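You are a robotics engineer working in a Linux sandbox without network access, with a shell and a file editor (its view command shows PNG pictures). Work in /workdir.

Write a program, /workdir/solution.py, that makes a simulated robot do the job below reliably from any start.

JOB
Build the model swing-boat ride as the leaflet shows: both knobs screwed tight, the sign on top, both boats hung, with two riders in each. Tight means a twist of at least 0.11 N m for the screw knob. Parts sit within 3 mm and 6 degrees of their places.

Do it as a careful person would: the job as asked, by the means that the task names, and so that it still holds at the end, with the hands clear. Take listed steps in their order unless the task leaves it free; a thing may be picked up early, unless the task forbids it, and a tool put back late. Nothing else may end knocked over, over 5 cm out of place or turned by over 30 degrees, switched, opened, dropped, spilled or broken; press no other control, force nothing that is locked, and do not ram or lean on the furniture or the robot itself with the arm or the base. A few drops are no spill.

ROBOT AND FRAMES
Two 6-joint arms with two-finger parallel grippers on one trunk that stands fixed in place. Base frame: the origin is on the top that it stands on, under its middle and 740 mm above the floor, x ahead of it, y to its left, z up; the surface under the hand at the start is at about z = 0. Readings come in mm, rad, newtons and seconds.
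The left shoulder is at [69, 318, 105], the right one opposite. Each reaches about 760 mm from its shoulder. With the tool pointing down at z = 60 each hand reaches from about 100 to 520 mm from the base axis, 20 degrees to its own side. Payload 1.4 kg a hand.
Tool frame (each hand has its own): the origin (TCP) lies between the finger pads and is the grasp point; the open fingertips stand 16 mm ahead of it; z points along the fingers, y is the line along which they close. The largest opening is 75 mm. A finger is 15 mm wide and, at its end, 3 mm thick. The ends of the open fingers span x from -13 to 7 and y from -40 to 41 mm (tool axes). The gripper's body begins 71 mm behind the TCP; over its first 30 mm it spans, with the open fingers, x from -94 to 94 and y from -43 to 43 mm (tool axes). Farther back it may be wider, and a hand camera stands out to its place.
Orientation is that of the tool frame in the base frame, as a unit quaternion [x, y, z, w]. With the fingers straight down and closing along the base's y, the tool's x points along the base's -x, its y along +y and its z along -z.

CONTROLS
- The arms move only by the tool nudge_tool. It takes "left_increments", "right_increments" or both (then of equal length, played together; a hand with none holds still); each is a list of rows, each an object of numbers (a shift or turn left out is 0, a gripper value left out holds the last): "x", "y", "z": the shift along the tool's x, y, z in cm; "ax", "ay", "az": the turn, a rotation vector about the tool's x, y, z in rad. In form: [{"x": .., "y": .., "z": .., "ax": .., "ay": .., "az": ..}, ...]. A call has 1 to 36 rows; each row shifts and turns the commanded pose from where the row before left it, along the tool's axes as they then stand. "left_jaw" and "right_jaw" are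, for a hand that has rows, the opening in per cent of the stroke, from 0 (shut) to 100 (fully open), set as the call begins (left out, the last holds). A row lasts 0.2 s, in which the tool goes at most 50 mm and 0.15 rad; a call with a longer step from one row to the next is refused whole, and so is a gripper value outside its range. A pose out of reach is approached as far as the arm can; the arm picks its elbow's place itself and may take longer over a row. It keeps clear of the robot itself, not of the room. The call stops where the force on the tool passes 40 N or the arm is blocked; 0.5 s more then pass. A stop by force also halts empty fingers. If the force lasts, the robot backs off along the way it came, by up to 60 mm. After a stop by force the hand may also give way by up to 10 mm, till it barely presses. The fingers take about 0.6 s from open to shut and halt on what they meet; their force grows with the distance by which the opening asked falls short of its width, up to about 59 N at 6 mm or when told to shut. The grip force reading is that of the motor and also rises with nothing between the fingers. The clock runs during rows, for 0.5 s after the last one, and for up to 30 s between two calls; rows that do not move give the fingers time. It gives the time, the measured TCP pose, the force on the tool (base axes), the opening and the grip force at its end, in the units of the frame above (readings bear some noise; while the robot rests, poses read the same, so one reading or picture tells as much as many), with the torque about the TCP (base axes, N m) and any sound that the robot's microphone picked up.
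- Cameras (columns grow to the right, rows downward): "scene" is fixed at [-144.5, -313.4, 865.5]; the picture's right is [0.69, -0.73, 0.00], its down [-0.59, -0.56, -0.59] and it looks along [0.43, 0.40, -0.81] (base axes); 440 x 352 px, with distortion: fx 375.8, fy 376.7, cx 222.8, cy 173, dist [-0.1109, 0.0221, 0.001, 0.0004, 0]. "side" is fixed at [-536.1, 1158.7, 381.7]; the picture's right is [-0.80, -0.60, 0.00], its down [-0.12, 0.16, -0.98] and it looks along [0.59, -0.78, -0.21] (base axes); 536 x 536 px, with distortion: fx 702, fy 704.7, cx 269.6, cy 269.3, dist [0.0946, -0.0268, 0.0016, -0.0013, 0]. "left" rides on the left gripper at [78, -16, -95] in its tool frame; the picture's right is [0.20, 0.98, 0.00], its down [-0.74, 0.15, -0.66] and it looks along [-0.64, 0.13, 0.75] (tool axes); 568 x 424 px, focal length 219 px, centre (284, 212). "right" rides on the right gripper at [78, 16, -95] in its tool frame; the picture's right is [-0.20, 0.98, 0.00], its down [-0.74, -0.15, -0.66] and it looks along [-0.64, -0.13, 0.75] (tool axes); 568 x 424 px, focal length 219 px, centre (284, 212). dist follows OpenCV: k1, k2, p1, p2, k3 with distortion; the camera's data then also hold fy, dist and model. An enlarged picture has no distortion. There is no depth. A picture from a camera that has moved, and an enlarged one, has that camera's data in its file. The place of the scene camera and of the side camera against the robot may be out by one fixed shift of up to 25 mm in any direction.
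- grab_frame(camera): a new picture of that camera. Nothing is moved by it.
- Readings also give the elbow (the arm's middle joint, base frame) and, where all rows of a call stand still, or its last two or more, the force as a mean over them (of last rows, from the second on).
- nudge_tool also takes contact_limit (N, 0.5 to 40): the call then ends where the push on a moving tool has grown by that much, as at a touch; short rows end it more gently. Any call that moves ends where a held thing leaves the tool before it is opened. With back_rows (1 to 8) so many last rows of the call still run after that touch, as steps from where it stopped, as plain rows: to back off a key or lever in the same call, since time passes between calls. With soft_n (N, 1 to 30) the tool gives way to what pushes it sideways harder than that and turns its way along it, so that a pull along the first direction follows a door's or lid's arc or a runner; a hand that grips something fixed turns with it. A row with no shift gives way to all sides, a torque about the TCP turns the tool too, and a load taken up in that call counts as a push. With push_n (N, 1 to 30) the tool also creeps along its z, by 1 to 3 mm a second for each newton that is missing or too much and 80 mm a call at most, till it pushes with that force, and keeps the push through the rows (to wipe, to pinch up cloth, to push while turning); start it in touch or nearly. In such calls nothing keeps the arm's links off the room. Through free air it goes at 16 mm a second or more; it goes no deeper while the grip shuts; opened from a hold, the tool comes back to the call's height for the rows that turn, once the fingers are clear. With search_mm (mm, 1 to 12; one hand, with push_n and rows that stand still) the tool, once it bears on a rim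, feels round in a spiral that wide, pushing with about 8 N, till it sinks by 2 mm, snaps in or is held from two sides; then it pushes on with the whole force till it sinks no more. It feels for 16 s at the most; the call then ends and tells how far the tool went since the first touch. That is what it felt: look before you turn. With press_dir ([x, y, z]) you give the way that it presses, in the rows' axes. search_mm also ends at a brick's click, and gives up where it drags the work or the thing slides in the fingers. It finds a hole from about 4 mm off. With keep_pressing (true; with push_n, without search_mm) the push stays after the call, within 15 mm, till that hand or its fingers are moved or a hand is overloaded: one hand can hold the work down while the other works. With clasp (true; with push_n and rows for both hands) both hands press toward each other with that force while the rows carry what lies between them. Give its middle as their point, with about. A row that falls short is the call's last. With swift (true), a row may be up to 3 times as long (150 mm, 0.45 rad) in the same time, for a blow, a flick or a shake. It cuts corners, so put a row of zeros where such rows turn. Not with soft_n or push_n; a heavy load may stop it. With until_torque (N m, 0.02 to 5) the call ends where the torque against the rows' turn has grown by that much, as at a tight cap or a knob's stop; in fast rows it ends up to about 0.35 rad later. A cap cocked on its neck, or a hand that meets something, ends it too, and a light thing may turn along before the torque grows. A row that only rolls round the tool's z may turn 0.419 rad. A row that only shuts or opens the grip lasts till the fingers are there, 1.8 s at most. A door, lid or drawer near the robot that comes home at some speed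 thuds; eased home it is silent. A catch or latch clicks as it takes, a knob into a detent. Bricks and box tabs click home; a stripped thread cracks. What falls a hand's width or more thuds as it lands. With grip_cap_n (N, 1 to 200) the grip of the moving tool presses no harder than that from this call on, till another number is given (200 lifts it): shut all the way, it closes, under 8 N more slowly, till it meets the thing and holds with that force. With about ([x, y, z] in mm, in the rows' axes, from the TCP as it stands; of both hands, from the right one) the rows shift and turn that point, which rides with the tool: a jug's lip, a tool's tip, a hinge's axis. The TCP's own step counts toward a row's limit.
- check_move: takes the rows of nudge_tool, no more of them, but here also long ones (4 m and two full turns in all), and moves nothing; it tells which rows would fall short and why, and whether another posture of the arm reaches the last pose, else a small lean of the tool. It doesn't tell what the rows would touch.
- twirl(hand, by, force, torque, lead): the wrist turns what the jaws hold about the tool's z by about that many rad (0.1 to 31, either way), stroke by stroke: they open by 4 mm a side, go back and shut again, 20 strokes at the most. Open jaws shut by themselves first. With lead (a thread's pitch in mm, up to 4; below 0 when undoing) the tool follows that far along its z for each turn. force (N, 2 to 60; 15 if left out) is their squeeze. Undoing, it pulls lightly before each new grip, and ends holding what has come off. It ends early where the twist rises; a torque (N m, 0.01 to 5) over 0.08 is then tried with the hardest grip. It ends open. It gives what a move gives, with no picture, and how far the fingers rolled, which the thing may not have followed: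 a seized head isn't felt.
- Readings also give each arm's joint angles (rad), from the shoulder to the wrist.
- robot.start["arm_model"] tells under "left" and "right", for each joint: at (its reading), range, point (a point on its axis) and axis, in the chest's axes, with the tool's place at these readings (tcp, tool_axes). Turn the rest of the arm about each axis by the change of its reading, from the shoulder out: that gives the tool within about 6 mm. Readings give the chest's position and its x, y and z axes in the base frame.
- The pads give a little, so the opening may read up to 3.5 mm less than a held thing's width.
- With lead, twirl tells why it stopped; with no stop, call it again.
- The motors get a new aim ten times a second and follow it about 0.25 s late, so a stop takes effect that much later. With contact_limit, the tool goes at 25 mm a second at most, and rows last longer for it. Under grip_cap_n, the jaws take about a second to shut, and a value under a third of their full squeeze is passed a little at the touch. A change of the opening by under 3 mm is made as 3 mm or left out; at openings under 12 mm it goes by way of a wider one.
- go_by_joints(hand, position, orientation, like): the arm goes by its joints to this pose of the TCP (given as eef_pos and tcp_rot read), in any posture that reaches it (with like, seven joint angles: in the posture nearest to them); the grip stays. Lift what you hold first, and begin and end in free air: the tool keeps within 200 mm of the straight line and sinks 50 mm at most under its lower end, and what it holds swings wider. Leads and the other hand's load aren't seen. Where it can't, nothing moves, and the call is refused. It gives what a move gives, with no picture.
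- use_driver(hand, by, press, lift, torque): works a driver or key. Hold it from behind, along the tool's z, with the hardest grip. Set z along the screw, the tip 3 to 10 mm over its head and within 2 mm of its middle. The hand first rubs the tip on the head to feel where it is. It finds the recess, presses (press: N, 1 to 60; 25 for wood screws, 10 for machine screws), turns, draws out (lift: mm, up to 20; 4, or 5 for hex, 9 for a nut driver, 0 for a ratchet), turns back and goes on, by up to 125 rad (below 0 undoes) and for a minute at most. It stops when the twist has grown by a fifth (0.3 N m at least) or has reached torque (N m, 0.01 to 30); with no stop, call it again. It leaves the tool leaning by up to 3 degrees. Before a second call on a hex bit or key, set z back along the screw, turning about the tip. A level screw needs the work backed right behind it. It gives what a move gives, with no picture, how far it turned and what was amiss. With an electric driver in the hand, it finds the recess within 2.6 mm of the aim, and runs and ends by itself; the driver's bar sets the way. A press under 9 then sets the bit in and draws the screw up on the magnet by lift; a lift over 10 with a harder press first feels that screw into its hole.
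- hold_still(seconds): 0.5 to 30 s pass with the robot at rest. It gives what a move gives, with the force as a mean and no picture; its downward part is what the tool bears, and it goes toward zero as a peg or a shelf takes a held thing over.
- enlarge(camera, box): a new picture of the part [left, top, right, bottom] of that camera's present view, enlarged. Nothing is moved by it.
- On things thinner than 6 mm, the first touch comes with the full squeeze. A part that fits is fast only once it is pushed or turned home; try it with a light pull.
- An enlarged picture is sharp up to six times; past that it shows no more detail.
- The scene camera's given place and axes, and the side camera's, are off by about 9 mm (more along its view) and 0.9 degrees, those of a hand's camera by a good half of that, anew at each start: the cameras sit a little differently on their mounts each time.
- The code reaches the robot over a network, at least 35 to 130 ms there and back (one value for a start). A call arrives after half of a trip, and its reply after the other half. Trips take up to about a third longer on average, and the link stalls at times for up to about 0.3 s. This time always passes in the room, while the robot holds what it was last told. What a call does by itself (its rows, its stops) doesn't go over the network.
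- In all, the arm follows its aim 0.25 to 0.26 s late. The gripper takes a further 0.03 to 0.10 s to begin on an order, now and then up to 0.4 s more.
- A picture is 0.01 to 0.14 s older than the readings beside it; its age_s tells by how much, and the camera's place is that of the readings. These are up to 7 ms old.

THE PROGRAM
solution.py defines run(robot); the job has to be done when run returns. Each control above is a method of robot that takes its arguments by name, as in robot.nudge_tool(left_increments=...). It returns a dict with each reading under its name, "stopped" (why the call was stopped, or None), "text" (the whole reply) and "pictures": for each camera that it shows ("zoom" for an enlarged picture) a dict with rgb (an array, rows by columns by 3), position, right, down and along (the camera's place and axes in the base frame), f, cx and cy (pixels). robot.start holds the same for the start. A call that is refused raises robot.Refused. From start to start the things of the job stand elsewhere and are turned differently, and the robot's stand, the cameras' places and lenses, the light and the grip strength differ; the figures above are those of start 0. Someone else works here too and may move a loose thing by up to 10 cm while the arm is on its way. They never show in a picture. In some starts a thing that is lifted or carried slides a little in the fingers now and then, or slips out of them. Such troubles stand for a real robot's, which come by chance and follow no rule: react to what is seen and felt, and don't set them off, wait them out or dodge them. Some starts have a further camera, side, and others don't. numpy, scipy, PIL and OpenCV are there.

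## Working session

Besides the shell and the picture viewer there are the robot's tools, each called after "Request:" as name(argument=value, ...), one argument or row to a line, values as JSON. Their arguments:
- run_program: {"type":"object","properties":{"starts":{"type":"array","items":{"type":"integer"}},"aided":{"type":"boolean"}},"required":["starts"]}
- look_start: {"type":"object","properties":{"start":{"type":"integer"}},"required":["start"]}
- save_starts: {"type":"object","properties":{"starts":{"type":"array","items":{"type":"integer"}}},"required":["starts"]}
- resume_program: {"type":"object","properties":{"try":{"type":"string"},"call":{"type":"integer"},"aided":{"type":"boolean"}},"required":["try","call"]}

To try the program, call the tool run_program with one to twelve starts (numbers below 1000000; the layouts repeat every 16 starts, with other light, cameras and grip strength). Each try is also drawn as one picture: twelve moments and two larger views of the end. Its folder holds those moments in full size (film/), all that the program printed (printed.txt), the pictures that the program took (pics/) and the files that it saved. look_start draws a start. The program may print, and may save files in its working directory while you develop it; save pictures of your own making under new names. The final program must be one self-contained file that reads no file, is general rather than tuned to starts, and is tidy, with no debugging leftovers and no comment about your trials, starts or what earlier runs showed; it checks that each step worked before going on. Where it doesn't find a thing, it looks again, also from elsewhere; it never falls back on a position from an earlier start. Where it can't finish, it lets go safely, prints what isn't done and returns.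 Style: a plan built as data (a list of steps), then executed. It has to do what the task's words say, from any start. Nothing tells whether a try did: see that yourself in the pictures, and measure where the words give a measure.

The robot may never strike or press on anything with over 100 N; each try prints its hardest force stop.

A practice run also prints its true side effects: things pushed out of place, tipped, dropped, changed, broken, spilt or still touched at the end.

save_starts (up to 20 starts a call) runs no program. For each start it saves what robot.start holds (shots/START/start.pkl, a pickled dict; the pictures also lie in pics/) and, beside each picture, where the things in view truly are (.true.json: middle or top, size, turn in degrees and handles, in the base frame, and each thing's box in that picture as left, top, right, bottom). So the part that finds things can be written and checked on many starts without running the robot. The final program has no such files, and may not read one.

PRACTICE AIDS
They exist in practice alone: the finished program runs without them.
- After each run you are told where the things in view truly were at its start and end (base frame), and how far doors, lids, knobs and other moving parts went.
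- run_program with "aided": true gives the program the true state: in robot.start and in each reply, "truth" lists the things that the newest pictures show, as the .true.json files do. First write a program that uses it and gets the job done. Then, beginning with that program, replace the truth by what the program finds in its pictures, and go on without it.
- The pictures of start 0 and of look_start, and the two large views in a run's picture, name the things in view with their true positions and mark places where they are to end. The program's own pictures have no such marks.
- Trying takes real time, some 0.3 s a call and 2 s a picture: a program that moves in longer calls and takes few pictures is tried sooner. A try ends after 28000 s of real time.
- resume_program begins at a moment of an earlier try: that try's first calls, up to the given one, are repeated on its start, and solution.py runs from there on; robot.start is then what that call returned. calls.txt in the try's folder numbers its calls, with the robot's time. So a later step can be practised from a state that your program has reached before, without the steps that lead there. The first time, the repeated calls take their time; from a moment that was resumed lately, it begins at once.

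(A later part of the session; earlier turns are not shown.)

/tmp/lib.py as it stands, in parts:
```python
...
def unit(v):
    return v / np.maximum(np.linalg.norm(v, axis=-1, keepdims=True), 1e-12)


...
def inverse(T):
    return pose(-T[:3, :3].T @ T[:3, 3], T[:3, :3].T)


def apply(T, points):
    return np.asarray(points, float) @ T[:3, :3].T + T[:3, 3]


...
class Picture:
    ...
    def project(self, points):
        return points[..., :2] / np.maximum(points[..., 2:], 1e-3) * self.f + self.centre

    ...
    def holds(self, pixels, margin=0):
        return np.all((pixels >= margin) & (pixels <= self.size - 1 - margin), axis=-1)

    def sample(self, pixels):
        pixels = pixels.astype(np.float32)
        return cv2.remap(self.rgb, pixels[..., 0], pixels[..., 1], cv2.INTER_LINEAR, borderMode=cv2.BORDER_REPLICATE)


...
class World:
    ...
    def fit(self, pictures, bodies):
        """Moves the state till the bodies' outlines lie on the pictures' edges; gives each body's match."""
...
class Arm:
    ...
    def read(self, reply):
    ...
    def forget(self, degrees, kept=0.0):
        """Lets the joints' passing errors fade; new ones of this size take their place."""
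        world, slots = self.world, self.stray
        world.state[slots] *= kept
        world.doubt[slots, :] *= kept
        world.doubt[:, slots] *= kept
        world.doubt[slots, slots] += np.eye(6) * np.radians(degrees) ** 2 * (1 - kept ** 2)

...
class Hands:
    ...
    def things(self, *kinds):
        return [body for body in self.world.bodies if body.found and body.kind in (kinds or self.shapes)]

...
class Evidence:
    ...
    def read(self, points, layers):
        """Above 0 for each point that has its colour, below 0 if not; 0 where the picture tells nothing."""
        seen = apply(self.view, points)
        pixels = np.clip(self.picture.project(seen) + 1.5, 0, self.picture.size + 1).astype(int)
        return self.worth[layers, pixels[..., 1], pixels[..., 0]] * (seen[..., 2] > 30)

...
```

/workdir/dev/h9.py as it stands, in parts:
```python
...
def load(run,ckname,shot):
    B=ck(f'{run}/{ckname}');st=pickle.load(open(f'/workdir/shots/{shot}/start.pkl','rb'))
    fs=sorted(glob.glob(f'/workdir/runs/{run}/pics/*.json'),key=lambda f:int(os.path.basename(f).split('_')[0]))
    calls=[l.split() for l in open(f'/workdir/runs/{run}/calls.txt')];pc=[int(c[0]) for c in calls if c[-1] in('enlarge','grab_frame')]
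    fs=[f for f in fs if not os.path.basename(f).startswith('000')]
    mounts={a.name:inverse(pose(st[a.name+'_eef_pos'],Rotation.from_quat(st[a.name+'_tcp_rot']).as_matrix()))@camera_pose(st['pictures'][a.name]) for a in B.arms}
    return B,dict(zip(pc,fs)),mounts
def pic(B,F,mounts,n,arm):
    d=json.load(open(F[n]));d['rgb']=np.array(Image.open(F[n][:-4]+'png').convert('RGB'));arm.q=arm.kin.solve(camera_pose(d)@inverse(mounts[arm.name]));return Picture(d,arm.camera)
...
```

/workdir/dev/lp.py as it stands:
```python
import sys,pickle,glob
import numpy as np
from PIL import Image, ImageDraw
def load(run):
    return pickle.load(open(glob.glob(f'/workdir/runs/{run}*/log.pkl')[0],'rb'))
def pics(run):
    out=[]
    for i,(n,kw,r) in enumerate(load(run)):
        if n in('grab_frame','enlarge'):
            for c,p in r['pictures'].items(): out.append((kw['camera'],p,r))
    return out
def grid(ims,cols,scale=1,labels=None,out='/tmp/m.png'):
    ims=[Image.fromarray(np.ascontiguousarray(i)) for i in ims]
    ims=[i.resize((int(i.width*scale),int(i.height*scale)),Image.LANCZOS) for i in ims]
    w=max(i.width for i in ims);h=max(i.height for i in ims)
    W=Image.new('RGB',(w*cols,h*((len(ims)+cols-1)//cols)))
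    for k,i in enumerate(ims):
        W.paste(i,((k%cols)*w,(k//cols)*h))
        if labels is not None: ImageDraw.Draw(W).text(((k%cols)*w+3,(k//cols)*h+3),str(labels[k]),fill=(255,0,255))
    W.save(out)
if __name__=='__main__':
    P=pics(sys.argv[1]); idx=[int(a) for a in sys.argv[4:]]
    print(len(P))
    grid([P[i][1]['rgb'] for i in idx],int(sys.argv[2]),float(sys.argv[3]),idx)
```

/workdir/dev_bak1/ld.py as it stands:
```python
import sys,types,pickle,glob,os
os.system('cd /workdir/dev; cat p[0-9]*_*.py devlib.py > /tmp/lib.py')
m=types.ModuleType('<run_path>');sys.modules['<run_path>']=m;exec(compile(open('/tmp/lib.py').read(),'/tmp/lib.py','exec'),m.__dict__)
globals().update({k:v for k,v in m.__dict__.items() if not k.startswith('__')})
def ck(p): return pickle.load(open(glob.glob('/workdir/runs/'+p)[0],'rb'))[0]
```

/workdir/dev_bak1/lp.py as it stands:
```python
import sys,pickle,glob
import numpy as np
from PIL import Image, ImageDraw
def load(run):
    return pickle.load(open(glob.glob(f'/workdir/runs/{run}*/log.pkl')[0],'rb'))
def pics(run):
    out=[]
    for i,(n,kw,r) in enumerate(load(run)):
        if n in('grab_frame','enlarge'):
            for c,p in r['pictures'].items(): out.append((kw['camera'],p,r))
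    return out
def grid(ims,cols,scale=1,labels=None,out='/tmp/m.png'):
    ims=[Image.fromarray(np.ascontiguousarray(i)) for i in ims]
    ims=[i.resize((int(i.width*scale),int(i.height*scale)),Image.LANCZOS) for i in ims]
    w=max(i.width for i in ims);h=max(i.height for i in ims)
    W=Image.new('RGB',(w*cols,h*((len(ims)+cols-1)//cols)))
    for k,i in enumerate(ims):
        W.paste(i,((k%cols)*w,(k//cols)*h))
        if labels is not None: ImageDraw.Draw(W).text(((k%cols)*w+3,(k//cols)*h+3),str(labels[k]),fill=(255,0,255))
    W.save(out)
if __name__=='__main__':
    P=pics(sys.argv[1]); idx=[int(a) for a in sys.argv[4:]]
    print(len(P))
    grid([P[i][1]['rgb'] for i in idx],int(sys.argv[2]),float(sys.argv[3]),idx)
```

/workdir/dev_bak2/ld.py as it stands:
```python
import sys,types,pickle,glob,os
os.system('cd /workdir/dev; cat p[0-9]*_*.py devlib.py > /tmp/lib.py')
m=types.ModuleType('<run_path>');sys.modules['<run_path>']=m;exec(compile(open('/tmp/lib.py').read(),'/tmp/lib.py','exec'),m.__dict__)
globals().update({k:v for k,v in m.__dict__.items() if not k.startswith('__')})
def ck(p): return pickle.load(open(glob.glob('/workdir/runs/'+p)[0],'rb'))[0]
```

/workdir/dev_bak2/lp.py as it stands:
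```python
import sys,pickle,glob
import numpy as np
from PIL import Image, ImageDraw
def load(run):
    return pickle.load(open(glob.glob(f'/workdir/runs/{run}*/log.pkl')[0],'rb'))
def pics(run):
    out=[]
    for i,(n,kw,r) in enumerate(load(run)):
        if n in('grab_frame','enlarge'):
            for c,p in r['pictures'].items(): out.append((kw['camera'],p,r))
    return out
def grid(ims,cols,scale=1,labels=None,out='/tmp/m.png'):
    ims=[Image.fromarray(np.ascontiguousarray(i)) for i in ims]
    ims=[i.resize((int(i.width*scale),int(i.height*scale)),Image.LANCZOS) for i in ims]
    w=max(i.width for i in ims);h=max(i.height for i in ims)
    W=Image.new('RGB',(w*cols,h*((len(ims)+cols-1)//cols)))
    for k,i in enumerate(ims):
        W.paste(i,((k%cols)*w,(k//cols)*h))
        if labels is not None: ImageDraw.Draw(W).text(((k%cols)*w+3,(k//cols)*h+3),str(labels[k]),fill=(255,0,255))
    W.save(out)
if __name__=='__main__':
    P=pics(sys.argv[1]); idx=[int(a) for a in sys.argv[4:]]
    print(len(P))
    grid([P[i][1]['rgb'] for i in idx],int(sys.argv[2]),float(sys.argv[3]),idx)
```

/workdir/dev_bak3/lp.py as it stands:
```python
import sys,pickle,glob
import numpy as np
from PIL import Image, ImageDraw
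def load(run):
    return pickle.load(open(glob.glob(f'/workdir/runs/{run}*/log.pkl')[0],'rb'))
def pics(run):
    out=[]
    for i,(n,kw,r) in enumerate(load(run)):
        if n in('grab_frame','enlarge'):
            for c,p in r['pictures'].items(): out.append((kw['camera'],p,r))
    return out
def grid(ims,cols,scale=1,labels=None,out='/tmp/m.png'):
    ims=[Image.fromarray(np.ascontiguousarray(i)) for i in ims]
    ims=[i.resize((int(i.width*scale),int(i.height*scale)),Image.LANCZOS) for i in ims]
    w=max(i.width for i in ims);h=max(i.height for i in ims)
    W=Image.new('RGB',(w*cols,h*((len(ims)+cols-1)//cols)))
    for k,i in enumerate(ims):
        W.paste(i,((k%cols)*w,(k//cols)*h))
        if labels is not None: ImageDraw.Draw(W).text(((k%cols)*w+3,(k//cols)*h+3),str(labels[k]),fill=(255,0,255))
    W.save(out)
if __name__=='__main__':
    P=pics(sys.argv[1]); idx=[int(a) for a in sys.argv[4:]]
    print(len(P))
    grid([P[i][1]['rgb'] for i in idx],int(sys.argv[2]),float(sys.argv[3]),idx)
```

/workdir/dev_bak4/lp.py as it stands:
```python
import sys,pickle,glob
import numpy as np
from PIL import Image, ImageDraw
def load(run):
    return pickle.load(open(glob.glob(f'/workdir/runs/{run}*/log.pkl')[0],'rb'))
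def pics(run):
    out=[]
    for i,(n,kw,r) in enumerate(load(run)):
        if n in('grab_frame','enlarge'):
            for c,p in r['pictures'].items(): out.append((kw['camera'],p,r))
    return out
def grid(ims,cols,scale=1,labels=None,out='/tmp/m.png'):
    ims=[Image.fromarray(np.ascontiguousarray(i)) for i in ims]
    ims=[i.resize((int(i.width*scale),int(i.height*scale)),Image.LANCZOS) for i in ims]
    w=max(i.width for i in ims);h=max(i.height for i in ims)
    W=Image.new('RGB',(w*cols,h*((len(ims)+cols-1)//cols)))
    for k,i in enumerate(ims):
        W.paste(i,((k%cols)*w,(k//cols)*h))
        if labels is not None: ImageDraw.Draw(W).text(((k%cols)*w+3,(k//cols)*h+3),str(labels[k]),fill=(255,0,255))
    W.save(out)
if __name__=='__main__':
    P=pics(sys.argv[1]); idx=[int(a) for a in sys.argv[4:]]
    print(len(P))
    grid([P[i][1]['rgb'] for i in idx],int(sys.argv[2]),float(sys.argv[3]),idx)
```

```bash
cd /workdir/dev; cat p9b_run.py devlib.py devrun.py x18.py ld.py
```

```text
# ---------------------------------------------------------------- the plan

# Kind: the shifts from its place that the part passes (the last is where it is brought first),
# the height over its origin and the radius of the spot where it meets the model, and its play when it is let go.
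Way = collections.namedtuple("Way", "stations height radius play", defaults=[(0, 0, 0)])
WAYS = {
    "frame": Way([(0, 0, 0), (0, 0, 30)], 0, 52),
    "beam": Way([(0, 0, 0), (0, 0, 33)], 0, 115),
    "knob": Way([(0, 0, 0), (0, 0, 22)], 5, 30, (0, 0, 6.5)),
    "sign": Way([(0, 0, 0), (0, 0, 23)], 5, 40),
    "boat": Way([(0, 0, 0), (0, 0, 17), (0, 35, 17), (0, 70, 17)], PIVOT, 45, (4.5, 0, 0)),
    "rider": Way([(0, 0, SEAT_DEPTH - 6), (0, 0, SEAT_DEPTH + 15)], SEAT_DEPTH, 30),
}
Step = collections.namedtuple("Step", "action name kind place on", defaults=(None, None, "base"))
KNOBS = {"right knob": shift(SLOT_X, 0, BEAM_AXIS + BEAM_HALF), "left knob": shift(-SLOT_X, 0, BEAM_AXIS + BEAM_HALF)}
BOATS = {"right boat": shift(HANGER_X, 0, BEAM_AXIS - PIVOT), "left boat": shift(-HANGER_X, 0, BEAM_AXIS - PIVOT)}
PLAN = [
    Step("rise", "hands"),
    Step("survey", "kit"),
    Step("face", "base"),
    Step("mount", "right A-frame", "frame", shift(SLOT_X, 0, BASE_TOP)),
    Step("mount", "left A-frame", "frame", shift(-SLOT_X, 0, BASE_TOP)),
    Step("mount", "cross beam", "beam", shift(z=BEAM_AXIS)),
    *(Step(action, knob, "knob", place) for knob, place in KNOBS.items() for action in ("mount", "tighten")),
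    Step("mount", "sign", "sign", shift(z=BEAM_AXIS + BEAM_HALF)),
    *(Step("mount", boat, "boat", place) for boat, place in BOATS.items()),
    *(Step("mount", f"{seat} rider of the {boat}", "rider", shift(0, side * SEAT_Y, DECK - SEAT_DEPTH), boat)
      for boat in BOATS for seat, side in (("far", 1), ("near", -1))),
    *(Step("centre", boat, "boat", place) for boat, place in BOATS.items()),
]
ATTEMPTS = 5


class Builder(Fitter):
    """Carries out the plan's steps."""

    def __init__(self, robot):
        super().__init__(robot)
        self.fitted = {"base": self.base}

    def awkwardness(self, T):
        """How ill a pose of the base suits the left arm, which needs it at half its reach and turned aslant."""
        out = T[:2, 3] - self.left.kin.points[0, :2]
        aslant = np.degrees(wrap(np.radians(heading(T) + 90) - np.arctan2(out[1], out[0])))
        return ((np.linalg.norm(out) - 280) / 45) ** 2 + ((aslant - 54) / 6) ** 2

    def face(self, _):
        """Slides the base round on the table till the left hand can get at every place on it."""
        arm, base = self.left, self.base
        for _ in range(3):
            start = base.pose
            cost = lambda T: self.awkwardness(T) + np.linalg.norm(gap(start, T) * [1, 1, 0, 0, 0, 40]) / 70
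            others = [(body.shape, body.pose) for body in self.things() if body is not base] + self.fixtures[1:]
            clearance = lambda T: min(apart(*other, base.shape, T, 20) for other in others)
            least = min(5.0, clearance(start))
            goals = sorted((shift(*spot, 0) @ start @ spin(Z, turned)
                            for spot in grid(8, [(-96, 97)] * 2) for turned in range(-60, 101, 4)), key=cost)
            for goal in itertools.takewhile(lambda T: cost(T) < cost(start) - 0.5, goals):
                if clearance(goal) > 12 and all(clearance(between(start, goal, k / 5)) >= least for k in range(1, 5)):
                    grip = self.best_grip(base, "base", [between(start, goal, k / 3) for k in range(4)])
                    if grip:
                        self.drag(grip, goal)
                        break
            else:
                return

    def best_grip(self, thing, kind, poses):
        """The grip that leaves the open left hand the most room with the thing at all these poses; None if none does."""
        space, rated = self.space(self.left, [thing], True), {}
        for grip in grips_for(kind):
            passed = [shift(z=grip.hover) @ poses[0], *poses]
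            merit = space.merit([T @ grip.pose for T in passed], [grip.opening] * len(passed), 1.0)
            if merit is not None:
                rated[grip] = merit + grip.merit
        return max(rated, key=rated.get, default=None)

    def drag(self, grip, goal):
        arm, base = self.left, self.base
        self.make_way(arm, [goal @ grip.pose])
        self.grasp(arm, base, grip)
        self.lean_to(arm, *(shift(z=1) @ between(base.pose, goal, k / 8) for k in range(1, 9)), pace=10)
        self.let_go(arm, None, upright(base.pose, 0), spread(4, 4, 0.05, 0.02, 0.02, 4))
        arm.forget(0.3)
        self.look([arm], apply(base.pose, grip.point), 40)
        self.glide(arm, shift(z=grip.hover) @ base.pose @ grip.pose)
        base.loosen(STANDING * 2)
        self.scan(self.view(arm))

    def mount(self, step):
        """Fetches a part, fits it, and sees that it sits in its place."""
        arm, parent, way = self.left, self.fitted[step.on], WAYS[step.kind]
        stations = lambda: [parent.pose @ step.place @ shift(*offset) for offset in way.stations]
        spot = lambda: apply(parent.pose @ step.place, way.height * Z)
        if not arm.held:
            self.fetch(step.kind, stations())
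        thing, turned = arm.held, self.turned(arm, stations())
        place = lambda: parent.pose @ step.place @ turned
        poses = [T @ turned @ inverse(thing.local) for T in stations()]
        self.make_way(arm, poses)
        self.travel(arm, poses[-1])
        self.post(poses, spot(), way.radius)
        thing.loosen(SLID, arm.pose)
        if parent.kind == "boat":
            self.swung(parent)
        self.check(arm, self.base, self.base.pose)
        self.watch(spot(), way.radius + 15, slide=SLID)
        getattr(self, "fit_" + step.kind)(arm, place, parent)
        self.withdraw(arm)
        self.accept(thing, place, way)
        self.fitted[step.name] = thing

    def accept(self, thing, place, way):
        """Looks at a part that has been let go; unless it sits right, it counts as loose again."""
        point, play = way.height * Z, np.array(way.play)
        for shaken in (0.3, 2):
            match = self.watch(apply(place(), point), way.radius + 25, shaken).get(thing, 0)
            off = self.offset(thing, place, point)
            within = np.clip(off, -play, play)
            if match > SEEN and np.linalg.norm(off - within) < 2.8:
                if thing.kind != "boat":
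                    thing.put(thing.parent, place() @ shift(*within), spread(0.3, 0.3, 0.15, 0.2, 0.2, 0.3))
                return
            self.scan(self.view(self.left))
            thing.loosen(spread(1, 1, 1, 1, 1, 1))
        thing.put(None, thing.pose, spread(1, 1, 1, 1, 1, 1))
        thing.found = match > SEEN
        raise Setback(f"the {thing.kind} does not sit in its place")

    def tighten(self, step):
        Screwing(self, self.left, self.fitted[step.name], lambda: self.base.pose @ step.place).run()

    def centre(self, step):
        """Sees that a boat hangs midway between its collars, and sets it there if not."""
        arm, boat = self.left, self.fitted[step.name]
        place = lambda: self.base.pose @ step.place
        pivot = lambda: apply(place(), PIVOT * Z)
        if not arm.held:
            self.post([arm.pose], pivot(), 45)
            self.swung(boat)
            boat.loosen(spread(x=2))
            self.watch(pivot(), 70, 0.3)
            if abs(self.offset(boat, place, boat.shape.middle)[0]) < 1.8:
                return
            grip = self.best_grip(boat, "hung boat", [boat.pose, place()])
            if grip is None:
                raise Setback("the hand has no room at the hook")
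            self.grasp(arm, boat, grip)
        self.post([arm.pose], pivot(), 45)
        self.watch(pivot(), 45)
        self.hang(arm, place)
        self.withdraw(arm)
        self.watch(pivot(), 70, 0.3)
        if abs(self.offset(boat, place, boat.shape.middle)[0]) > 2.2:
            raise Setback("the boat does not stay midway between its collars")

    def recover(self, keep):
        """Gets the hands clear after a setback; only the left one may keep what it holds, and only if told to."""
        with contextlib.suppress(Setback):
            if not self.right.held:
                self.make_way(self.left, [self.left.pose])
        for arm in self.arms:
            with contextlib.suppress(Setback):
                thing = arm.held
                if thing is self.base or thing and arm.width < arm.grip.width - 4.5:
                    self.let_go(arm, None, upright(thing.pose, 0), STANDING * 4)
                    thing.found = thing is self.base
                if self.space(arm).room(arm.q, arm.width, 10) < 10:
                    self.withdraw(arm)
                if arm.held and not (keep and arm is self.left):
                    self.put_down(arm)

    def execute(self, plan):
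        """Gives the steps that are not done."""
        for index, step in enumerate(plan):
            for attempt in range(ATTEMPTS):
                try:
                    if self.surveyed and self.missing() and not self.left.held:
                        self.search(8)
                    getattr(self, step.action)(step)
                    break
                except Setback as setback:
                    print(f"{step.action} {step.name}: {setback}")
                    self.recover(attempt not in (1, ATTEMPTS - 1))
            else:
                return plan[index:]
        return []

    def finish(self):
        """Leaves the hands empty and clear of the model, and lets the boats come to rest."""
        for arm in self.arms:
            with contextlib.suppress(Setback):
                if arm.held:
                    self.abandon(arm)
                self.park(arm)
        self.robot.hold_still(seconds=5)


def run(robot):
    builder = Builder(robot)
    undone = builder.execute(PLAN)
    builder.finish()
    print("Not done: " + ", ".join(f"{step.action} {step.name}" for step in undone) if undone else "The ride is built.")


# ================= dev
import pickle,sys,types,os,time
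np.set_printoptions(precision=2,suppress=True,linewidth=200)
NAMES={'ride base':('base',0),'a-frame':('frame',20),'cross beam':('beam',34),'swing boat':('boat',20),'rider doll':('rider',20),'ride sign':('sign',20),'screw knob':('knob',20),'frame board':('board',0),'boat board':('board',0)}
class Spy:
    Refused=None;log=None
    def __init__(s,r,n=0): s.r=r;s.n=n;s.start=r.start;s.Refused=r.Refused;s.truth=r.start.get('truth');s.last=s.start0=r.start
    def __getattr__(s,k):
        f=getattr(s.r,k)
        def g(**kw):
            s.n+=1;r=f(**kw)
            if s.log is not None: s.log.append((k,kw,r))
            if r.get('truth'): s.truth=r['truth']
            if 'time' in r: s.last=r
            for key in r:
                if 'sound' in key or 'reach' in key or 'heard' in key: print('   #',s.n,key,r[key])
            if r.get('stopped'): print('   #',s.n,'STOPPED',r['stopped'])
            return r
        return g
def _mod():
    m=sys.modules.get(__name__) or types.ModuleType(__name__)
    for k,v in list(globals().items()):
        if isinstance(v,type) and v.__module__==__name__: setattr(m,k,v)
    sys.modules[__name__]=m
def checkpoint(B,tag):
    _mod();r=B.robot;B.robot=None;last=getattr(B,'last',None);B.last=None;B.last_scene=None
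    pickle.dump((B,r.n),open(f'ck_{r.n}_{tag}.pkl','wb'));B.robot=r;B.last=last
def restore(robot,path):
    _mod();B,n=pickle.load(open(path,'rb'));B.robot=Spy(robot,n);B.__class__=Dev
    return B
def overlay(pic,scene,scale=1):
    im=(pic.rgb*255).clip(0,255).astype(np.uint8).copy()
    for sh,T in scene:
        P=apply(T,sh.points[outline(pic,sh,T,scene,300)[0]])
        for q in pic.project(P): cv2.circle(im,tuple((q*16).round().clip(-1e6,1e6).astype(int).tolist()),10,(0,255,255) if sh.solids[0].colour!='green' else (255,0,255),-1,cv2.LINE_AA,4)
    return im
def snap(B,arm,tag,pictures=None):
    for k,p in enumerate(B.last): cv2.imwrite(f'd{B.robot.n:04d}_{k}_{tag}.jpg',overlay(p,B.last_scene[k])[...,::-1],[1,70])
def fmt(e): return f'{e[:3]} {np.degrees(e[3:])}'
def mt(m): return ' '.join(f'{b.kind}:{v:.2f}' for b,v in m.items())
def truth(B,name): return [(t['centre'],t.get('yaw'),t.get('tilt')) for t in B.robot.truth if t['name']==name]
def true_things(st):
    tr={t['name']:t for t in st};T=lambda t:shift(*t['centre'][:2])@spin(Z,t['yaw']);FB,BB=T(tr['frame board']),T(tr['boat board'])
    L=[('board',FB),('board',BB),('base',T(tr['ride base']))]+[('frame',FB@shift(x,75,20)) for x in(70,-30)]+[('knob',FB@shift(x,-40,20)) for x in(70,-30)]+[('beam',FB@shift(0,-110,34))]
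    return L+[('boat',BB@shift(x,70,20)) for x in(-70,30)]+[('rider',BB@shift(x,-100,20)) for x in(-85,-30,25,80)]+[('sign',BB@shift(0,-35,20))]
def aligned(B,TT):
    if not B.things('base'): return TT
    P=B.things('base')[0].pose;T=[T for k,T in TT if k=='base'][0]
    if abs(wrap(np.radians(heading(P)-heading(T))))>1.6: P=P@spin(Z,180)
    return [(k,P@inverse(T)@x) for k,x in TT]
def err(kind,P,TT):
    T=min((T for k,T in TT if k==kind),key=lambda T:np.linalg.norm(T[:3,3]-P[:3,3]));a=heading(P)-heading(T)
    return '(%d,%d)'%(round(np.linalg.norm(T[:3,3]-P[:3,3])),0 if kind in('knob','rider') else round((a+180)%360-180 if kind=='boat' else (a+90)%180-90))
def note(*a): open('notes.txt','a').write(' '.join(map(str,a))+'\n')
def rel(thing,G): return fmt(gap(np.eye(4),inverse(G)@thing.pose))
def peek(B,arm,point,radius,tag):
    B.last=[B.zoom(arm.name,point,radius)];B.last_scene=[B.world.scene(arm.camera.pose)];snap(B,arm,tag)
def side(B,point,half=45,cam='side'):
    d=B.robot.start0['pictures'][cam];p=apply(inverse(camera_pose(d)),point);c=p[:2]/p[2]*d['f']+[d['cx'],d['cy']]
    r=B.robot.enlarge(camera=cam,box=[int(v) for v in np.r_[c-half,c+half]]);cv2.imwrite(f'd{B.robot.n:04d}_1_{cam}.jpg',r['pictures']['zoom']['rgb'][...,::-1])

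def true_rel(B,thing):
    """truth of the nearest thing of this kind in the true base's frame"""
    name=next(k for k,v in NAMES.items() if v[0]==thing.kind);tr=B.robot.truth or []
    bs=[t for t in tr if t['name']=='ride base']
    if not bs: return ''
    Bt=shift(*bs[0]['centre'][:2])@spin(Z,bs[0]['yaw'])
    if abs(wrap(np.radians(heading(Bt)-heading(B.base.pose))))>1.6: Bt=Bt@spin(Z,180)
    want=apply(inverse(B.base.pose)@thing.pose,thing.shape.middle)
    c=[(apply(inverse(Bt),t['centre']),t) for t in tr if t['name']==name]
    if not c: return ''
    p,t=min(c,key=lambda x:np.linalg.norm(x[0]-want));return f"true-est {(p-want).round(1)} tilt {t.get('tilt')}"
class Dev(Builder):
    SNAP=True
    def study(s,pictures,extra=()):
        m=super().study(pictures,extra);s.m=m;h=s.left.held or s.right.held
        s.last=pictures;s.last_scene=[s.world.scene(p.camera.pose) for p in pictures]
        if s.SNAP and len(pictures)>=1: snap(s,None,'l')
        note('   ',s.robot.n,' '.join(f'{b.kind[:3]}{"*"*(b is h)}{v*100:.0f}' for b,v in m.items() if b.kind!='finger'),true_rel(s,h) if h and h is not s.base else '')
        s.last=s.last_scene=None
        return m
    def regain(s,arm):
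        try: super().regain(arm)
        finally: print('   regain at',s.robot.n,true_rel(s,arm.held));note('  REGAIN',s.robot.n,true_rel(s,arm.held))
    def offset(s,thing,place,point=(0,0,0)):
        o=super().offset(thing,place,point);note('      off',s.robot.n,o.round(1));return o
    def grasp(s,arm,thing,grip):
        note('  grasp',s.robot.n,arm.name,thing.kind,thing.pose[:3,3].round(),grip.azimuth,grip.tilt,grip.width);super().grasp(arm,thing,grip);note('  width',arm.width)
    def accept(s,thing,place,way):
        try: super().accept(thing,place,way)
        finally: note('  accept',s.robot.n,round(s.m.get(thing,0),2),true_rel(s,thing))
    def centre(s,st):
        try: super().centre(st)
        finally: note('  centre',s.robot.n,true_rel(s,s.fitted[st.name]))
    def execute(s,plan):
        for k,st in enumerate(plan):
            note('STEP',st.name,s.robot.n,round(time.time()-T0));left=super().execute([st])
            if left: return plan[k:]
            s.done=getattr(s,'done',0)+1;s.m=None;checkpoint(s,str(s.done))
        return []
    def recover(s,keep): print('   recover at',s.robot.n);note('  RECOVER',s.robot.n);super().recover(keep)
T0=time.time()
def go(B,upto=99):
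    left=B.execute(PLAN[getattr(B,'done',0):upto])
    B.finish();B.robot.grab_frame(camera='scene')
    print('LEFT' if left else 'DONE',left and left[0].name,B.robot.n,'calls',round(time.time()-T0),'s')
def run(robot):
    S=Spy(robot);B=Dev(S);go(B)
import sys,types,pickle,glob,os
_src=''.join(open(f).read() for f in sorted(glob.glob('/workdir/dev/p[0-9]*_*.py'),key=lambda f:os.path.basename(f).split('_')[0]))+open('/workdir/dev/devlib.py').read()
open('/tmp/lib.py','w').write(_src)
m=types.ModuleType('<run_path>');sys.modules['<run_path>']=m;exec(compile(_src,'/tmp/lib.py','exec'),m.__dict__)
globals().update({k:v for k,v in m.__dict__.items() if not k.startswith('__')})
def ck(p): return pickle.load(open(glob.glob('/workdir/runs/'+p)[0],'rb'))[0]
```

```bash
cd /workdir; ls runs | tail -12; ls shots | head -30; python3 - <<'E'
import json,glob
f=sorted(glob.glob('/workdir/shots/0/pics/*.true.json'))[0]
d=json.load(open(f))
for t in (d if isinstance(d,list) else d.get('things',d)):
    print({k:v for k,v in t.items() if k!='box'})
E
```

```text
048_start9
049_start4
050_start4
051_start101
051_start106
051_start107
051_start110
051_start117
051_start122
051_start126
051_start7
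052_start4
0
1
10
11
12
13
14
15
2
3
4
5
6
7
8
9
{'name': 'ride base', 'centre': [338.0, 174.0, 11.0], 'size': [250.0, 130.0, 22.0], 'yaw': -79.0, 'tilt': 0, 'foot_top_z': [0.0, 22.0]}
{'name': 'a-frame', 'centre': [374.0, 496.0, 91.0], 'size': [12.0, 113.0, 170.0], 'yaw': -100.0, 'tilt': 0, 'foot_top_z': [6.0, 176.0]}
{'name': 'a-frame', 'centre': [357.0, 398.0, 91.0], 'size': [12.0, 113.0, 170.0], 'yaw': -100.0, 'tilt': 0, 'foot_top_z': [6.0, 176.0]}
{'name': 'cross beam', 'centre': [187.0, 499.0, 34.0], 'size': [224.0, 22.0, 16.0], 'yaw': -100.0, 'tilt': 0, 'foot_top_z': [26.0, 42.0]}
{'name': 'swing boat', 'centre': [389.0, -34.0, 88.0], 'size': [30.0, 94.0, 135.0], 'yaw': -85.0, 'tilt': 0, 'foot_top_z': [20.0, 155.0]}
{'name': 'swing boat', 'centre': [398.0, -134.0, 88.0], 'size': [30.0, 94.0, 135.0], 'yaw': -85.0, 'tilt': 0, 'foot_top_z': [20.0, 155.0]}
{'name': 'rider doll', 'centre': [218.0, -35.0, 39.0], 'size': [18.0, 18.0, 39.0], 'yaw': -85.0, 'tilt': 0, 'foot_top_z': [20.0, 59.0]}
{'name': 'rider doll', 'centre': [223.0, -90.0, 39.0], 'size': [18.0, 18.0, 39.0], 'yaw': -85.0, 'tilt': 0, 'foot_top_z': [20.0, 59.0]}
{'name': 'rider doll', 'centre': [228.0, -145.0, 39.0], 'size': [18.0, 18.0, 39.0], 'yaw': -85.0, 'tilt': 0, 'foot_top_z': [20.0, 59.0]}
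{'name': 'rider doll', 'centre': [234.0, -199.0, 39.0], 'size': [18.0, 18.0, 39.0], 'yaw': -85.0, 'tilt': 0, 'foot_top_z': [20.0, 59.0]}
{'name': 'ride sign', 'centre': [291.0, -114.0, 33.0], 'size': [68.0, 6.0, 47.0], 'yaw': -85.0, 'tilt': 0, 'foot_top_z': [9.0, 56.0]}
{'name': 'screw knob', 'centre': [261.0, 516.0, 34.0], 'size': [26.0, 26.0, 28.0], 'yaw': -100.0, 'tilt': 0, 'foot_top_z': [20.0, 48.0]}
{'name': 'screw knob', 'centre': [244.0, 418.0, 34.0], 'size': [26.0, 26.0, 28.0], 'yaw': -100.0, 'tilt': 0, 'foot_top_z': [20.0, 48.0]}
{'name': 'frame board', 'centre': [295.0, 480.0, 14.0], 'size': [240.0, 280.0, 28.0], 'yaw': -100.0, 'tilt': 0, 'foot_top_z': [0.0, 28.0]}
{'name': 'boat board', 'centre': [326.0, -111.0, 10.0], 'size': [240.0, 280.0, 20.0], 'yaw': -85.0, 'tilt': 0, 'foot_top_z': [0.0, 20.0]}
```

```bash
cd /workdir/runs/051_start107; grep -n "STEP" notes.txt | tail -8; awk '/STEP far rider of the right boat/,/STEP near rider of the right/' notes.txt | cut -c1-170 | head -50; cat ../../dev/g.py
```

```text
239:STEP right boat 777 1134
256:STEP left boat 823 1169
282:STEP far rider of the right boat 891 1220
298:STEP near rider of the right boat 938 1283
314:STEP far rider of the left boat 979 1328
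330:STEP near rider of the left boat 1019 1368
387:STEP right boat 1244 1651
391:STEP left boat 1249 1655
STEP far rider of the right boat 891 1220
  grasp 891 left rider [227.  76.  20.] 20 0 18
    897 boa98 rid80 rid80 rid91 rid69 
    898 boa96 rid86 rid69 
    901 boa88 rid77 rid76 rid84 rid83 
    903 boa100 rid82 rid84 
  width 16.2
    907 boa90 rid78 rid77 rid73 rid*84 true-est [1.1 1.1 0.4] tilt 0
    913 bas98 boa98 boa91 fra59 fra87 bea83 boa69 boa78 kno86 sig83 true-est [-0.9 -0.7  1.2] tilt 0
    916 bas83 boa100 boa98 fra69 bea83 boa89 boa77 kno78 rid*63 true-est [-1.1  0.2 -1.1] tilt 0
    920 bas83 boa99 fra67 fra88 bea83 boa72 boa81 kno90 sig97 boa53 rid*67 true-est [-0.6 -0.  -1.6] tilt 12
    932 bas95 boa99 boa97 fra65 fra79 bea84 boa70 boa81 kno100 rid*58 sig75 true-est [-0.2  0.5 -0.9] tilt 0
      off 932 [-0.6 -0.9  4.5]
    938 bas89 boa99 boa77 fra69 fra75 bea85 boa56 boa71 kno92 sig62 rid55 
      off 938 [ 0.2 -0.2  0.2]
  accept 938 0.55 true-est [0.  0.2 0.4] tilt 1
STEP near rider of the right boat 938 1283
import sys,glob,numpy as np;sys.path.insert(0,'/workdir/dev');import lp
from PIL import Image
fs=[f for a in sys.argv[3:] for f in sorted(glob.glob(a))]
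ims=[np.array(Image.open(f).convert('RGB')) for f in fs]
lp.grid(ims,int(sys.argv[1]),float(sys.argv[2]),[f.split('/')[-1] for f in fs])
```

```bash
cd /workdir/runs/051_start107; awk '/STEP near rider of the left boat/,/STEP right boat 1244/' notes.txt | sed 's/bas[0-9]* .*rid\*/rid*/' | cut -c1-120 | head -60; ls d0920* d1058* d106* | head -20
```

```text
STEP near rider of the left boat 1019 1368
  grasp 1019 left rider [232. -89.  20.] 10 -10 18
    1026 boa100 rid73 
    1027 boa100 rid77 
    1030 boa99 rid79 
    1032 boa100 rid79 
  width 16.2
    1035 boa100 rid*81 true-est [ 1.2  3.9 -1. ] tilt 1
    1040 rid*42 rid57 rid49 sig90 true-est [-1.7  1.1 -0.9] tilt 1
    1043 rid*37 rid49 rid59 sig21 kno59 true-est [-1.6  1.3 -0.9] tilt 1
    1047 rid*37 rid59 sig46 boa87 rid43 true-est [-0.8  1.3 -2. ] tilt 10
    1059 rid*49 rid53 rid12 sig98 boa81 true-est [-1.6  0.8 -2.8] tilt 12
      off 1059 [ 0.7  3.9 14.6]
    1064 rid*50 rid61 sig44 boa74 rid25 true-est [-0.9  1.  -3.3] tilt 13
    1072 rid*52 rid60 rid47 sig35 boa83 true-est [-2.1  0.9 -2.9] tilt 13
      off 1072 [ 1.4  5.2 14.7]
    1077 rid*53 rid46 sig52 boa86 true-est [-1.6  1.2 -3.1] tilt 14
    1089 rid*60 rid56 rid50 sig49 boa45 true-est [-2.1  1.2 -3.5] tilt 14
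      off 1089 [ 1.   5.2 15.1]
    1094 rid*49 rid53 sig46 boa72 true-est [-1.   1.  -3.2] tilt 15
    1106 rid*68 rid57 rid52 rid0 sig27 boa96 true-est [-1.8  0.  -3.8] tilt 14
      off 1106 [-1.9  3.4 15.1]
    1111 rid*50 rid54 sig40 boa78 rid19 true-est [-1.1  0.8 -4.1] tilt 12
    1123 rid*47 rid61 rid50 sig47 boa82 true-est [-0.4  1.2 -4.2] tilt 10
      off 1123 [ 2.8 -0.4 15.4]
    1128 rid*40 rid44 sig48 boa79 true-est [ 0.6  1.2 -5. ] tilt 14
    1140 rid*44 rid58 rid40 sig29 true-est [-0.9  0.8 -5.3] tilt 15
      off 1140 [ 4.2  1.2 11. ]
    1145 rid*61 rid52 sig40 boa70 true-est [-0.2  1.2 -4.5] tilt 17
    1157 rid*49 rid38 rid50 sig33 true-est [-1.1  0.7 -5.2] tilt 16
      off 1157 [ 4.3  1.6 10.4]
    1162 rid*52 rid49 sig44 boa81 true-est [-0.2  0.9 -5.2] tilt 16
    1174 rid*43 rid26 rid25 sig3 true-est [-1.2  1.  -4.5] tilt 19
      off 1174 [ 4.2  1.3 10.6]
  RECOVER 1175
  RECOVER 1176
    1182 rid*65 true-est [ 2.   0.9 -1.6] tilt 12
    1184 rid*76 true-est [ 1.6  0.2 -2. ] tilt 12
    1189 bas99 boa99 fra90 rid71 
  grasp 1189 left rider [ 55. -80.  -0.] 30 -10 18
    1193 bas66 boa94 boa72 fra29 boa13 boa59 rid62 
    1194 rid68 
    1196 rid81 
    1199 bas60 boa96 boa70 rid76 
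  width 16.4
    1204 rid*75 true-est [2.4 2.2 1.3] tilt 1
    1209 rid*62 rid0 rid75 rid41 sig100 true-est [ 0.6 -0.2  1.1] tilt 11
    1212 rid*52 rid6 rid52 rid30 sig65 kno52 true-est [ 0.9  0.1 -1. ] tilt 11
    1216 rid*58 rid20 rid60 rid59 sig98 true-est [ 0.3  0.4 -1.1] tilt 18
    1226 rid*7 rid40 rid55 sig97 rid55 true-est [ 0.7 -0.3 -0.9] tilt 1
      off 1226 [ 0.9 -3.6 12.7]
    1231 rid*40 rid40 rid49 rid57 sig99 boa53 true-est [ 0.6  0.2 -1.7] tilt 11
    1238 rid*33 rid58 true-est [ 0.9 -0.8 -0.3] tilt 1
      off 1238 [-1.   0.2  3.8]
    1244 bas98 boa98 boa55 fra88 fra76 bea73 boa78 boa85 kno100 kno74 rid74 rid48 rid65 rid68 sig97 
      off 1244 [-0.7  0.1  0.1]
  accept 1244 0.74 true-est [ 1.5  1.1 -0.4] tilt 2
STEP right boat 1244 1651
d0920_0_l.jpg
d0920_1_l.jpg
d0920_2_l.jpg
d1064_0_l.jpg
d1064_1_l.jpg
d1064_2_l.jpgls: cannot access 'd1058*': No such file or directory
```

```bash
cd /workdir/runs/051_start107; python3 ../../dev/g.py 3 1 d0920_1_l.jpg d0920_2_l.jpg d1047_1_l.jpg d1047_2_l.jpg d1064_1_l.jpg d1064_2_l.jpg; ls d1047*
```

```text
d1047_0_l.jpg
d1047_1_l.jpg
d1047_2_l.jpg
```

View /tmp/m.png

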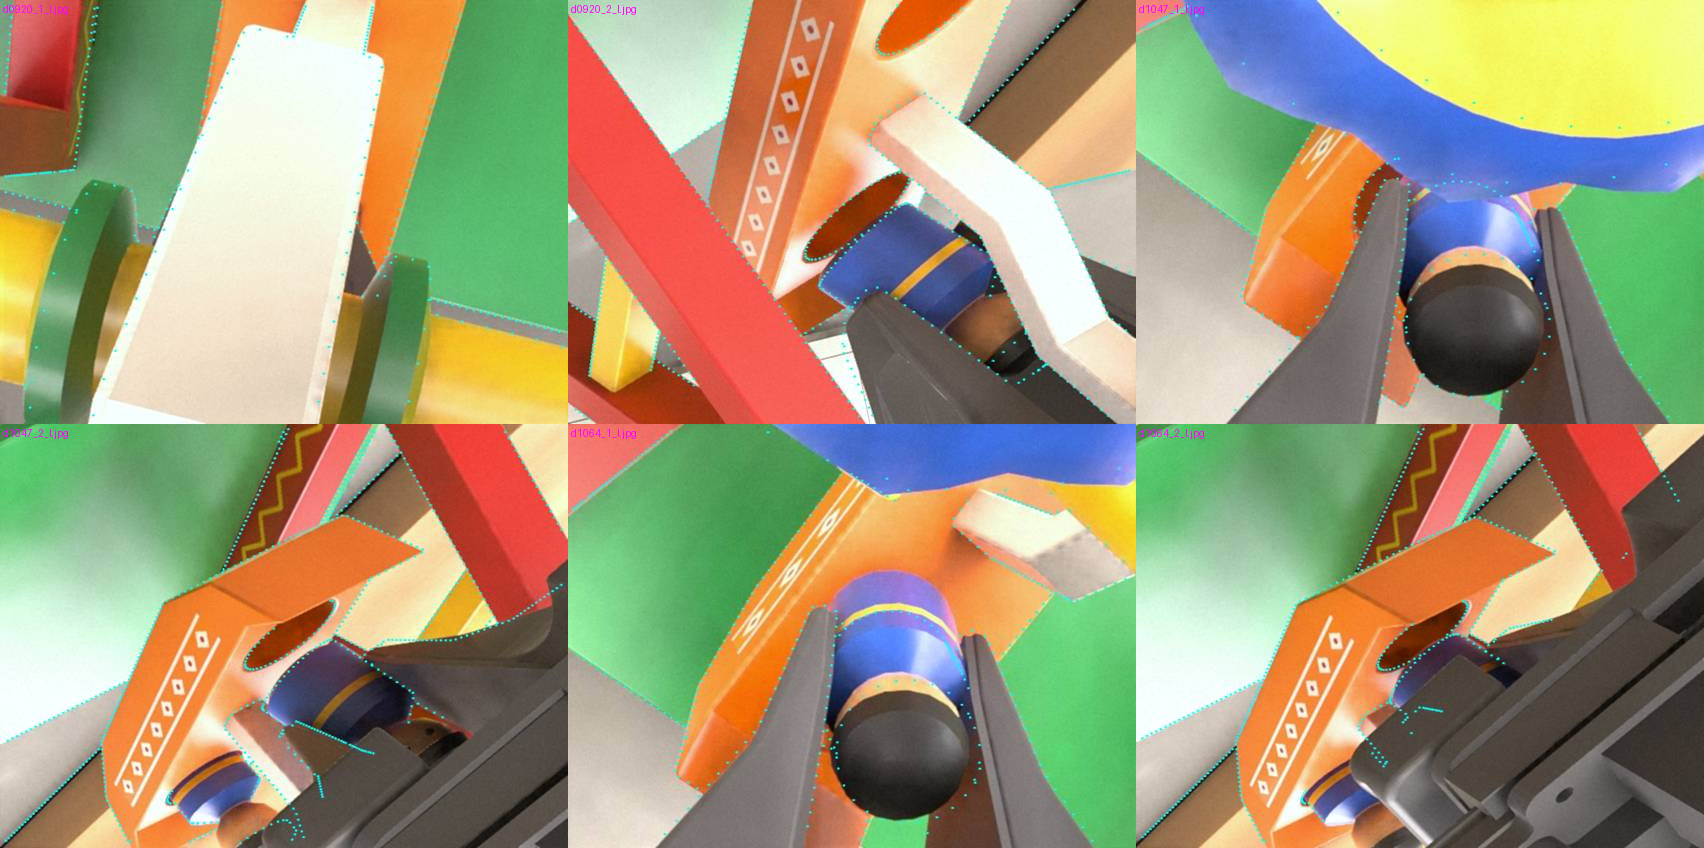

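```bash
cd /workdir/runs/051_start107; ls pics | sed -n '1,5p'; ls pics | wc -l; ls pics | grep -E "^0*(89[0-9]|90[0-9]|91[0-9]|92[0-9]|104[0-9]|106[0-9])_" | tr '\n' ' '; cat ../../dev/h9.py
```

```text
000_left.json
000_left.png
000_right.json
000_right.png
000_scene.json
934
1041_left.json 1041_left.png 1042_zoom.json 1042_zoom.png 1043_zoom.json 1043_zoom.png 1049_left.json 1049_left.png 1064_left.json 1064_left.png 1065_zoom.json 1065_zoom.png 1066_zoom.json 1066_zoom.png 1068_left.json 1068_left.png 1069_zoom.json 1069_zoom.png 890_left.json 890_left.png 891_zoom.json 891_zoom.png 895_left.json 895_left.png 896_zoom.json 896_zoom.png 899_zoom.json 899_zoom.png 907_right.json 907_right.png 910_left.json 910_left.png 914_left.json 914_left.png 915_zoom.json 915_zoom.png 917_left.json 917_left.png 918_zoom.json 918_zoom.png 920_zoom.json 920_zoom.png 923_zoom.json 923_zoom.png 928_left.json 928_left.png 929_right.json 929_right.png exec(open('/workdir/dev/ld.py').read())
import json
from PIL import Image
m.Dev=type('Dev',(Builder,),{})
def load(run,ckname,shot):
    B=ck(f'{run}/{ckname}');st=pickle.load(open(f'/workdir/shots/{shot}/start.pkl','rb'))
    fs=sorted(glob.glob(f'/workdir/runs/{run}/pics/*.json'),key=lambda f:int(os.path.basename(f).split('_')[0]))
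    calls=[l.split() for l in open(f'/workdir/runs/{run}/calls.txt')];pc=[int(c[0]) for c in calls if c[-1] in('enlarge','grab_frame')]
    fs=[f for f in fs if not os.path.basename(f).startswith('000')]
    mounts={a.name:inverse(pose(st[a.name+'_eef_pos'],Rotation.from_quat(st[a.name+'_tcp_rot']).as_matrix()))@camera_pose(st['pictures'][a.name]) for a in B.arms}
    return B,dict(zip(pc,fs)),mounts
def pic(B,F,mounts,n,arm):
    d=json.load(open(F[n]));d['rgb']=np.array(Image.open(F[n][:-4]+'png').convert('RGB'));arm.q=arm.kin.solve(camera_pose(d)@inverse(mounts[arm.name]));return Picture(d,arm.camera)
def wire(p,B,shapes):
    im=(p.rgb*255).clip(0,255).astype(np.uint8).copy();V=inverse(p.camera.pose)
    for sh,T,col in shapes:
        for s in sh.solids:
            c=apply(V@T,s.corners)
            if c[:,2].min()>5: cv2.polylines(im,[cv2.convexHull(p.project(c).round().astype(np.int32))],True,col,1,cv2.LINE_AA)
    return im
if __name__=='__main__':
  ims=[]
  for run,c,shot,pairs in (('051_start106','ck_880_*',10,[(905,904),(919,920),(945,946),(1032,1033)]),('051_start106','ck_838_*',10,[(0,0)]),('051_start106','ck_752_*',10,[(0,0)]),('051_start106','ck_373_*',10,[(0,0)])):
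    B,F,mounts=load(run,c,shot);L,R=B.arms
    if pairs==[(0,0)]:
        n0=int(c.split('_')[1]);ks=[k for k in F if n0-45<k<n0];side={k:json.load(open(F[k]))['position'][1] for k in ks}
        rs=[k for k in ks if F[k].endswith('right.json')][-1:]+[k for k in ks if F[k].endswith('zoom.json') and k-1 in F and F[k-1].endswith('zoom.json')][-3:-2]
        pairs=[(k+1 if F[k].endswith('right.json') and k+1 in F else k-1,k) for k in rs]
    for a,b in pairs:
        pic(B,F,mounts,a,L);p=pic(B,F,mounts,b,R);w=16.3 if c!='ck_373_*' else 24
        ims.append(wire(p,B,[(finger_shape(s),L.pose@shift(y=s*w/2),(0,255,255)) for s in SIDES]+[(palm_shape(),L.pose,(255,0,255)),(camera_shape(),L.camera.pose,(255,255,0))]))
  import lp;lp.grid(ims,3,1.1,['']*len(ims))
```

```bash
cd /workdir/dev; cat > h11.py <<'E'
src=open('/workdir/dev/h9.py').read().split("if __name__")[0];exec(src)
B,F,mounts=load('051_start107','ck_891_*',11);L,R=B.arms
out=[]
for n,arm in ((896,L),(897,L),(898,L),(901,L),(903,L)):
    if n not in F: continue
    p=pic(B,F,mounts,n,arm);arm.forget(.2);mm=B.world.fit([p],B.things());C=arm.camera.pose
    for r in B.things('rider'):
        if mm.get(r,0)<.7: continue
        d=apply(inverse(r.pose),C[:3,3]);u=unit(d*[1,1,0]);zs=np.arange(-2,20,.5)
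        P=apply(r.pose,8.8*u+zs[:,None]*Z);px=p.project(apply(inverse(C),P))
        if not p.holds(px,2).all(): continue
        rgb=p.sample(px[None])[0];hsv=cv2.cvtColor(rgb[None],cv2.COLOR_RGB2HSV)[0]
        y=zs[(hsv[:,0]>15)&(hsv[:,0]<70)&(zs>2)]
        print(n,round(np.linalg.norm(d)),round(np.degrees(np.arcsin(d[2]/np.linalg.norm(d)))),y,hsv[(zs>2)&(hsv[:,0]<70)][1:2])
B,F,mounts=load('051_start107','ck_1019_*',11);L,R=B.arms
for n in (1063,1064,1046,1047,919,920): print(n,F.get(n))
from PIL import Image
im=np.array(Image.open(F[1063]).convert('RGB')).astype(np.float32)/255*L.camera.gains.astype(np.float32)
print(cv2.cvtColor(im[130:215:5,322:323].copy(),cv2.COLOR_RGB2HSV)[:,0])
E
OMP_NUM_THREADS=1 python3 h11.py
```

```text
897 276 37 [] []
897 237 45 [] []
897 184 65 [] []
898 183 65 [12.  12.5 13.  13.5 14. ] [[46.84  0.49  0.94]]
901 158 61 [12.5 13.  13.5 14. ] [[50.78  0.63  0.94]]
903 146 58 [12.5 13.  13.5 14. ] [[50.23  0.69  0.95]]
1063 /workdir/runs/051_start107/pics/1128_zoom.json
1064 /workdir/runs/051_start107/pics/1129_zoom.json
1046 /workdir/runs/051_start107/pics/1111_zoom.json
1047 /workdir/runs/051_start107/pics/1112_zoom.json
919 /workdir/runs/051_start107/pics/982_zoom.json
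920 /workdir/runs/051_start107/pics/983_zoom.jsonTraceback (most recent call last):
  File "/workdir/dev/h11.py", line 18, in <module>
    im=np.array(Image.open(F[1063]).convert('RGB')).astype(np.float32)/255*L.camera.gains.astype(np.float32)
                ~~~~~~~~~~^^^^^^^^^
    raise UnidentifiedImageError(msg)
PIL.UnidentifiedImageError: cannot identify image file '/workdir/runs/051_start107/pics/1128_zoom.json'
```

```bash
cd /workdir/dev; sed -i "s/Image.open(F\[1063\])/Image.open(F[1063][:-4]+'png')/" h11.py; cat >> h11.py <<'E'
import lp
ims=[np.array(Image.open(F[n][:-4]+'png').convert('RGB')) for n in (1063,1064,920,1047,903,931)]
lp.grid(ims,3,1,['']*6)
E
OMP_NUM_THREADS=1 python3 h11.py | tail -18
```

```text
920 /workdir/runs/051_start107/pics/983_zoom.json
[[ 27.67   0.71   0.97]
 [ 25.56   0.75   0.96]
 [ 23.41   0.75   0.96]
 [  7.86   0.55   0.92]
 [264.1    0.42   0.79]
 [262.63   0.41   0.8 ]
 [256.09   0.42   0.84]
 [254.28   0.43   0.85]
 [252.69   0.44   0.85]
 [252.84   0.42   0.84]
 [ 45.25   0.34   0.94]
 [ 48.81   0.35   0.96]
 [245.01   0.42   0.85]
 [244.23   0.43   0.86]
 [241.23   0.43   0.85]
 [224.18   0.66   1.03]
 [223.01   0.67   1.03]]
```

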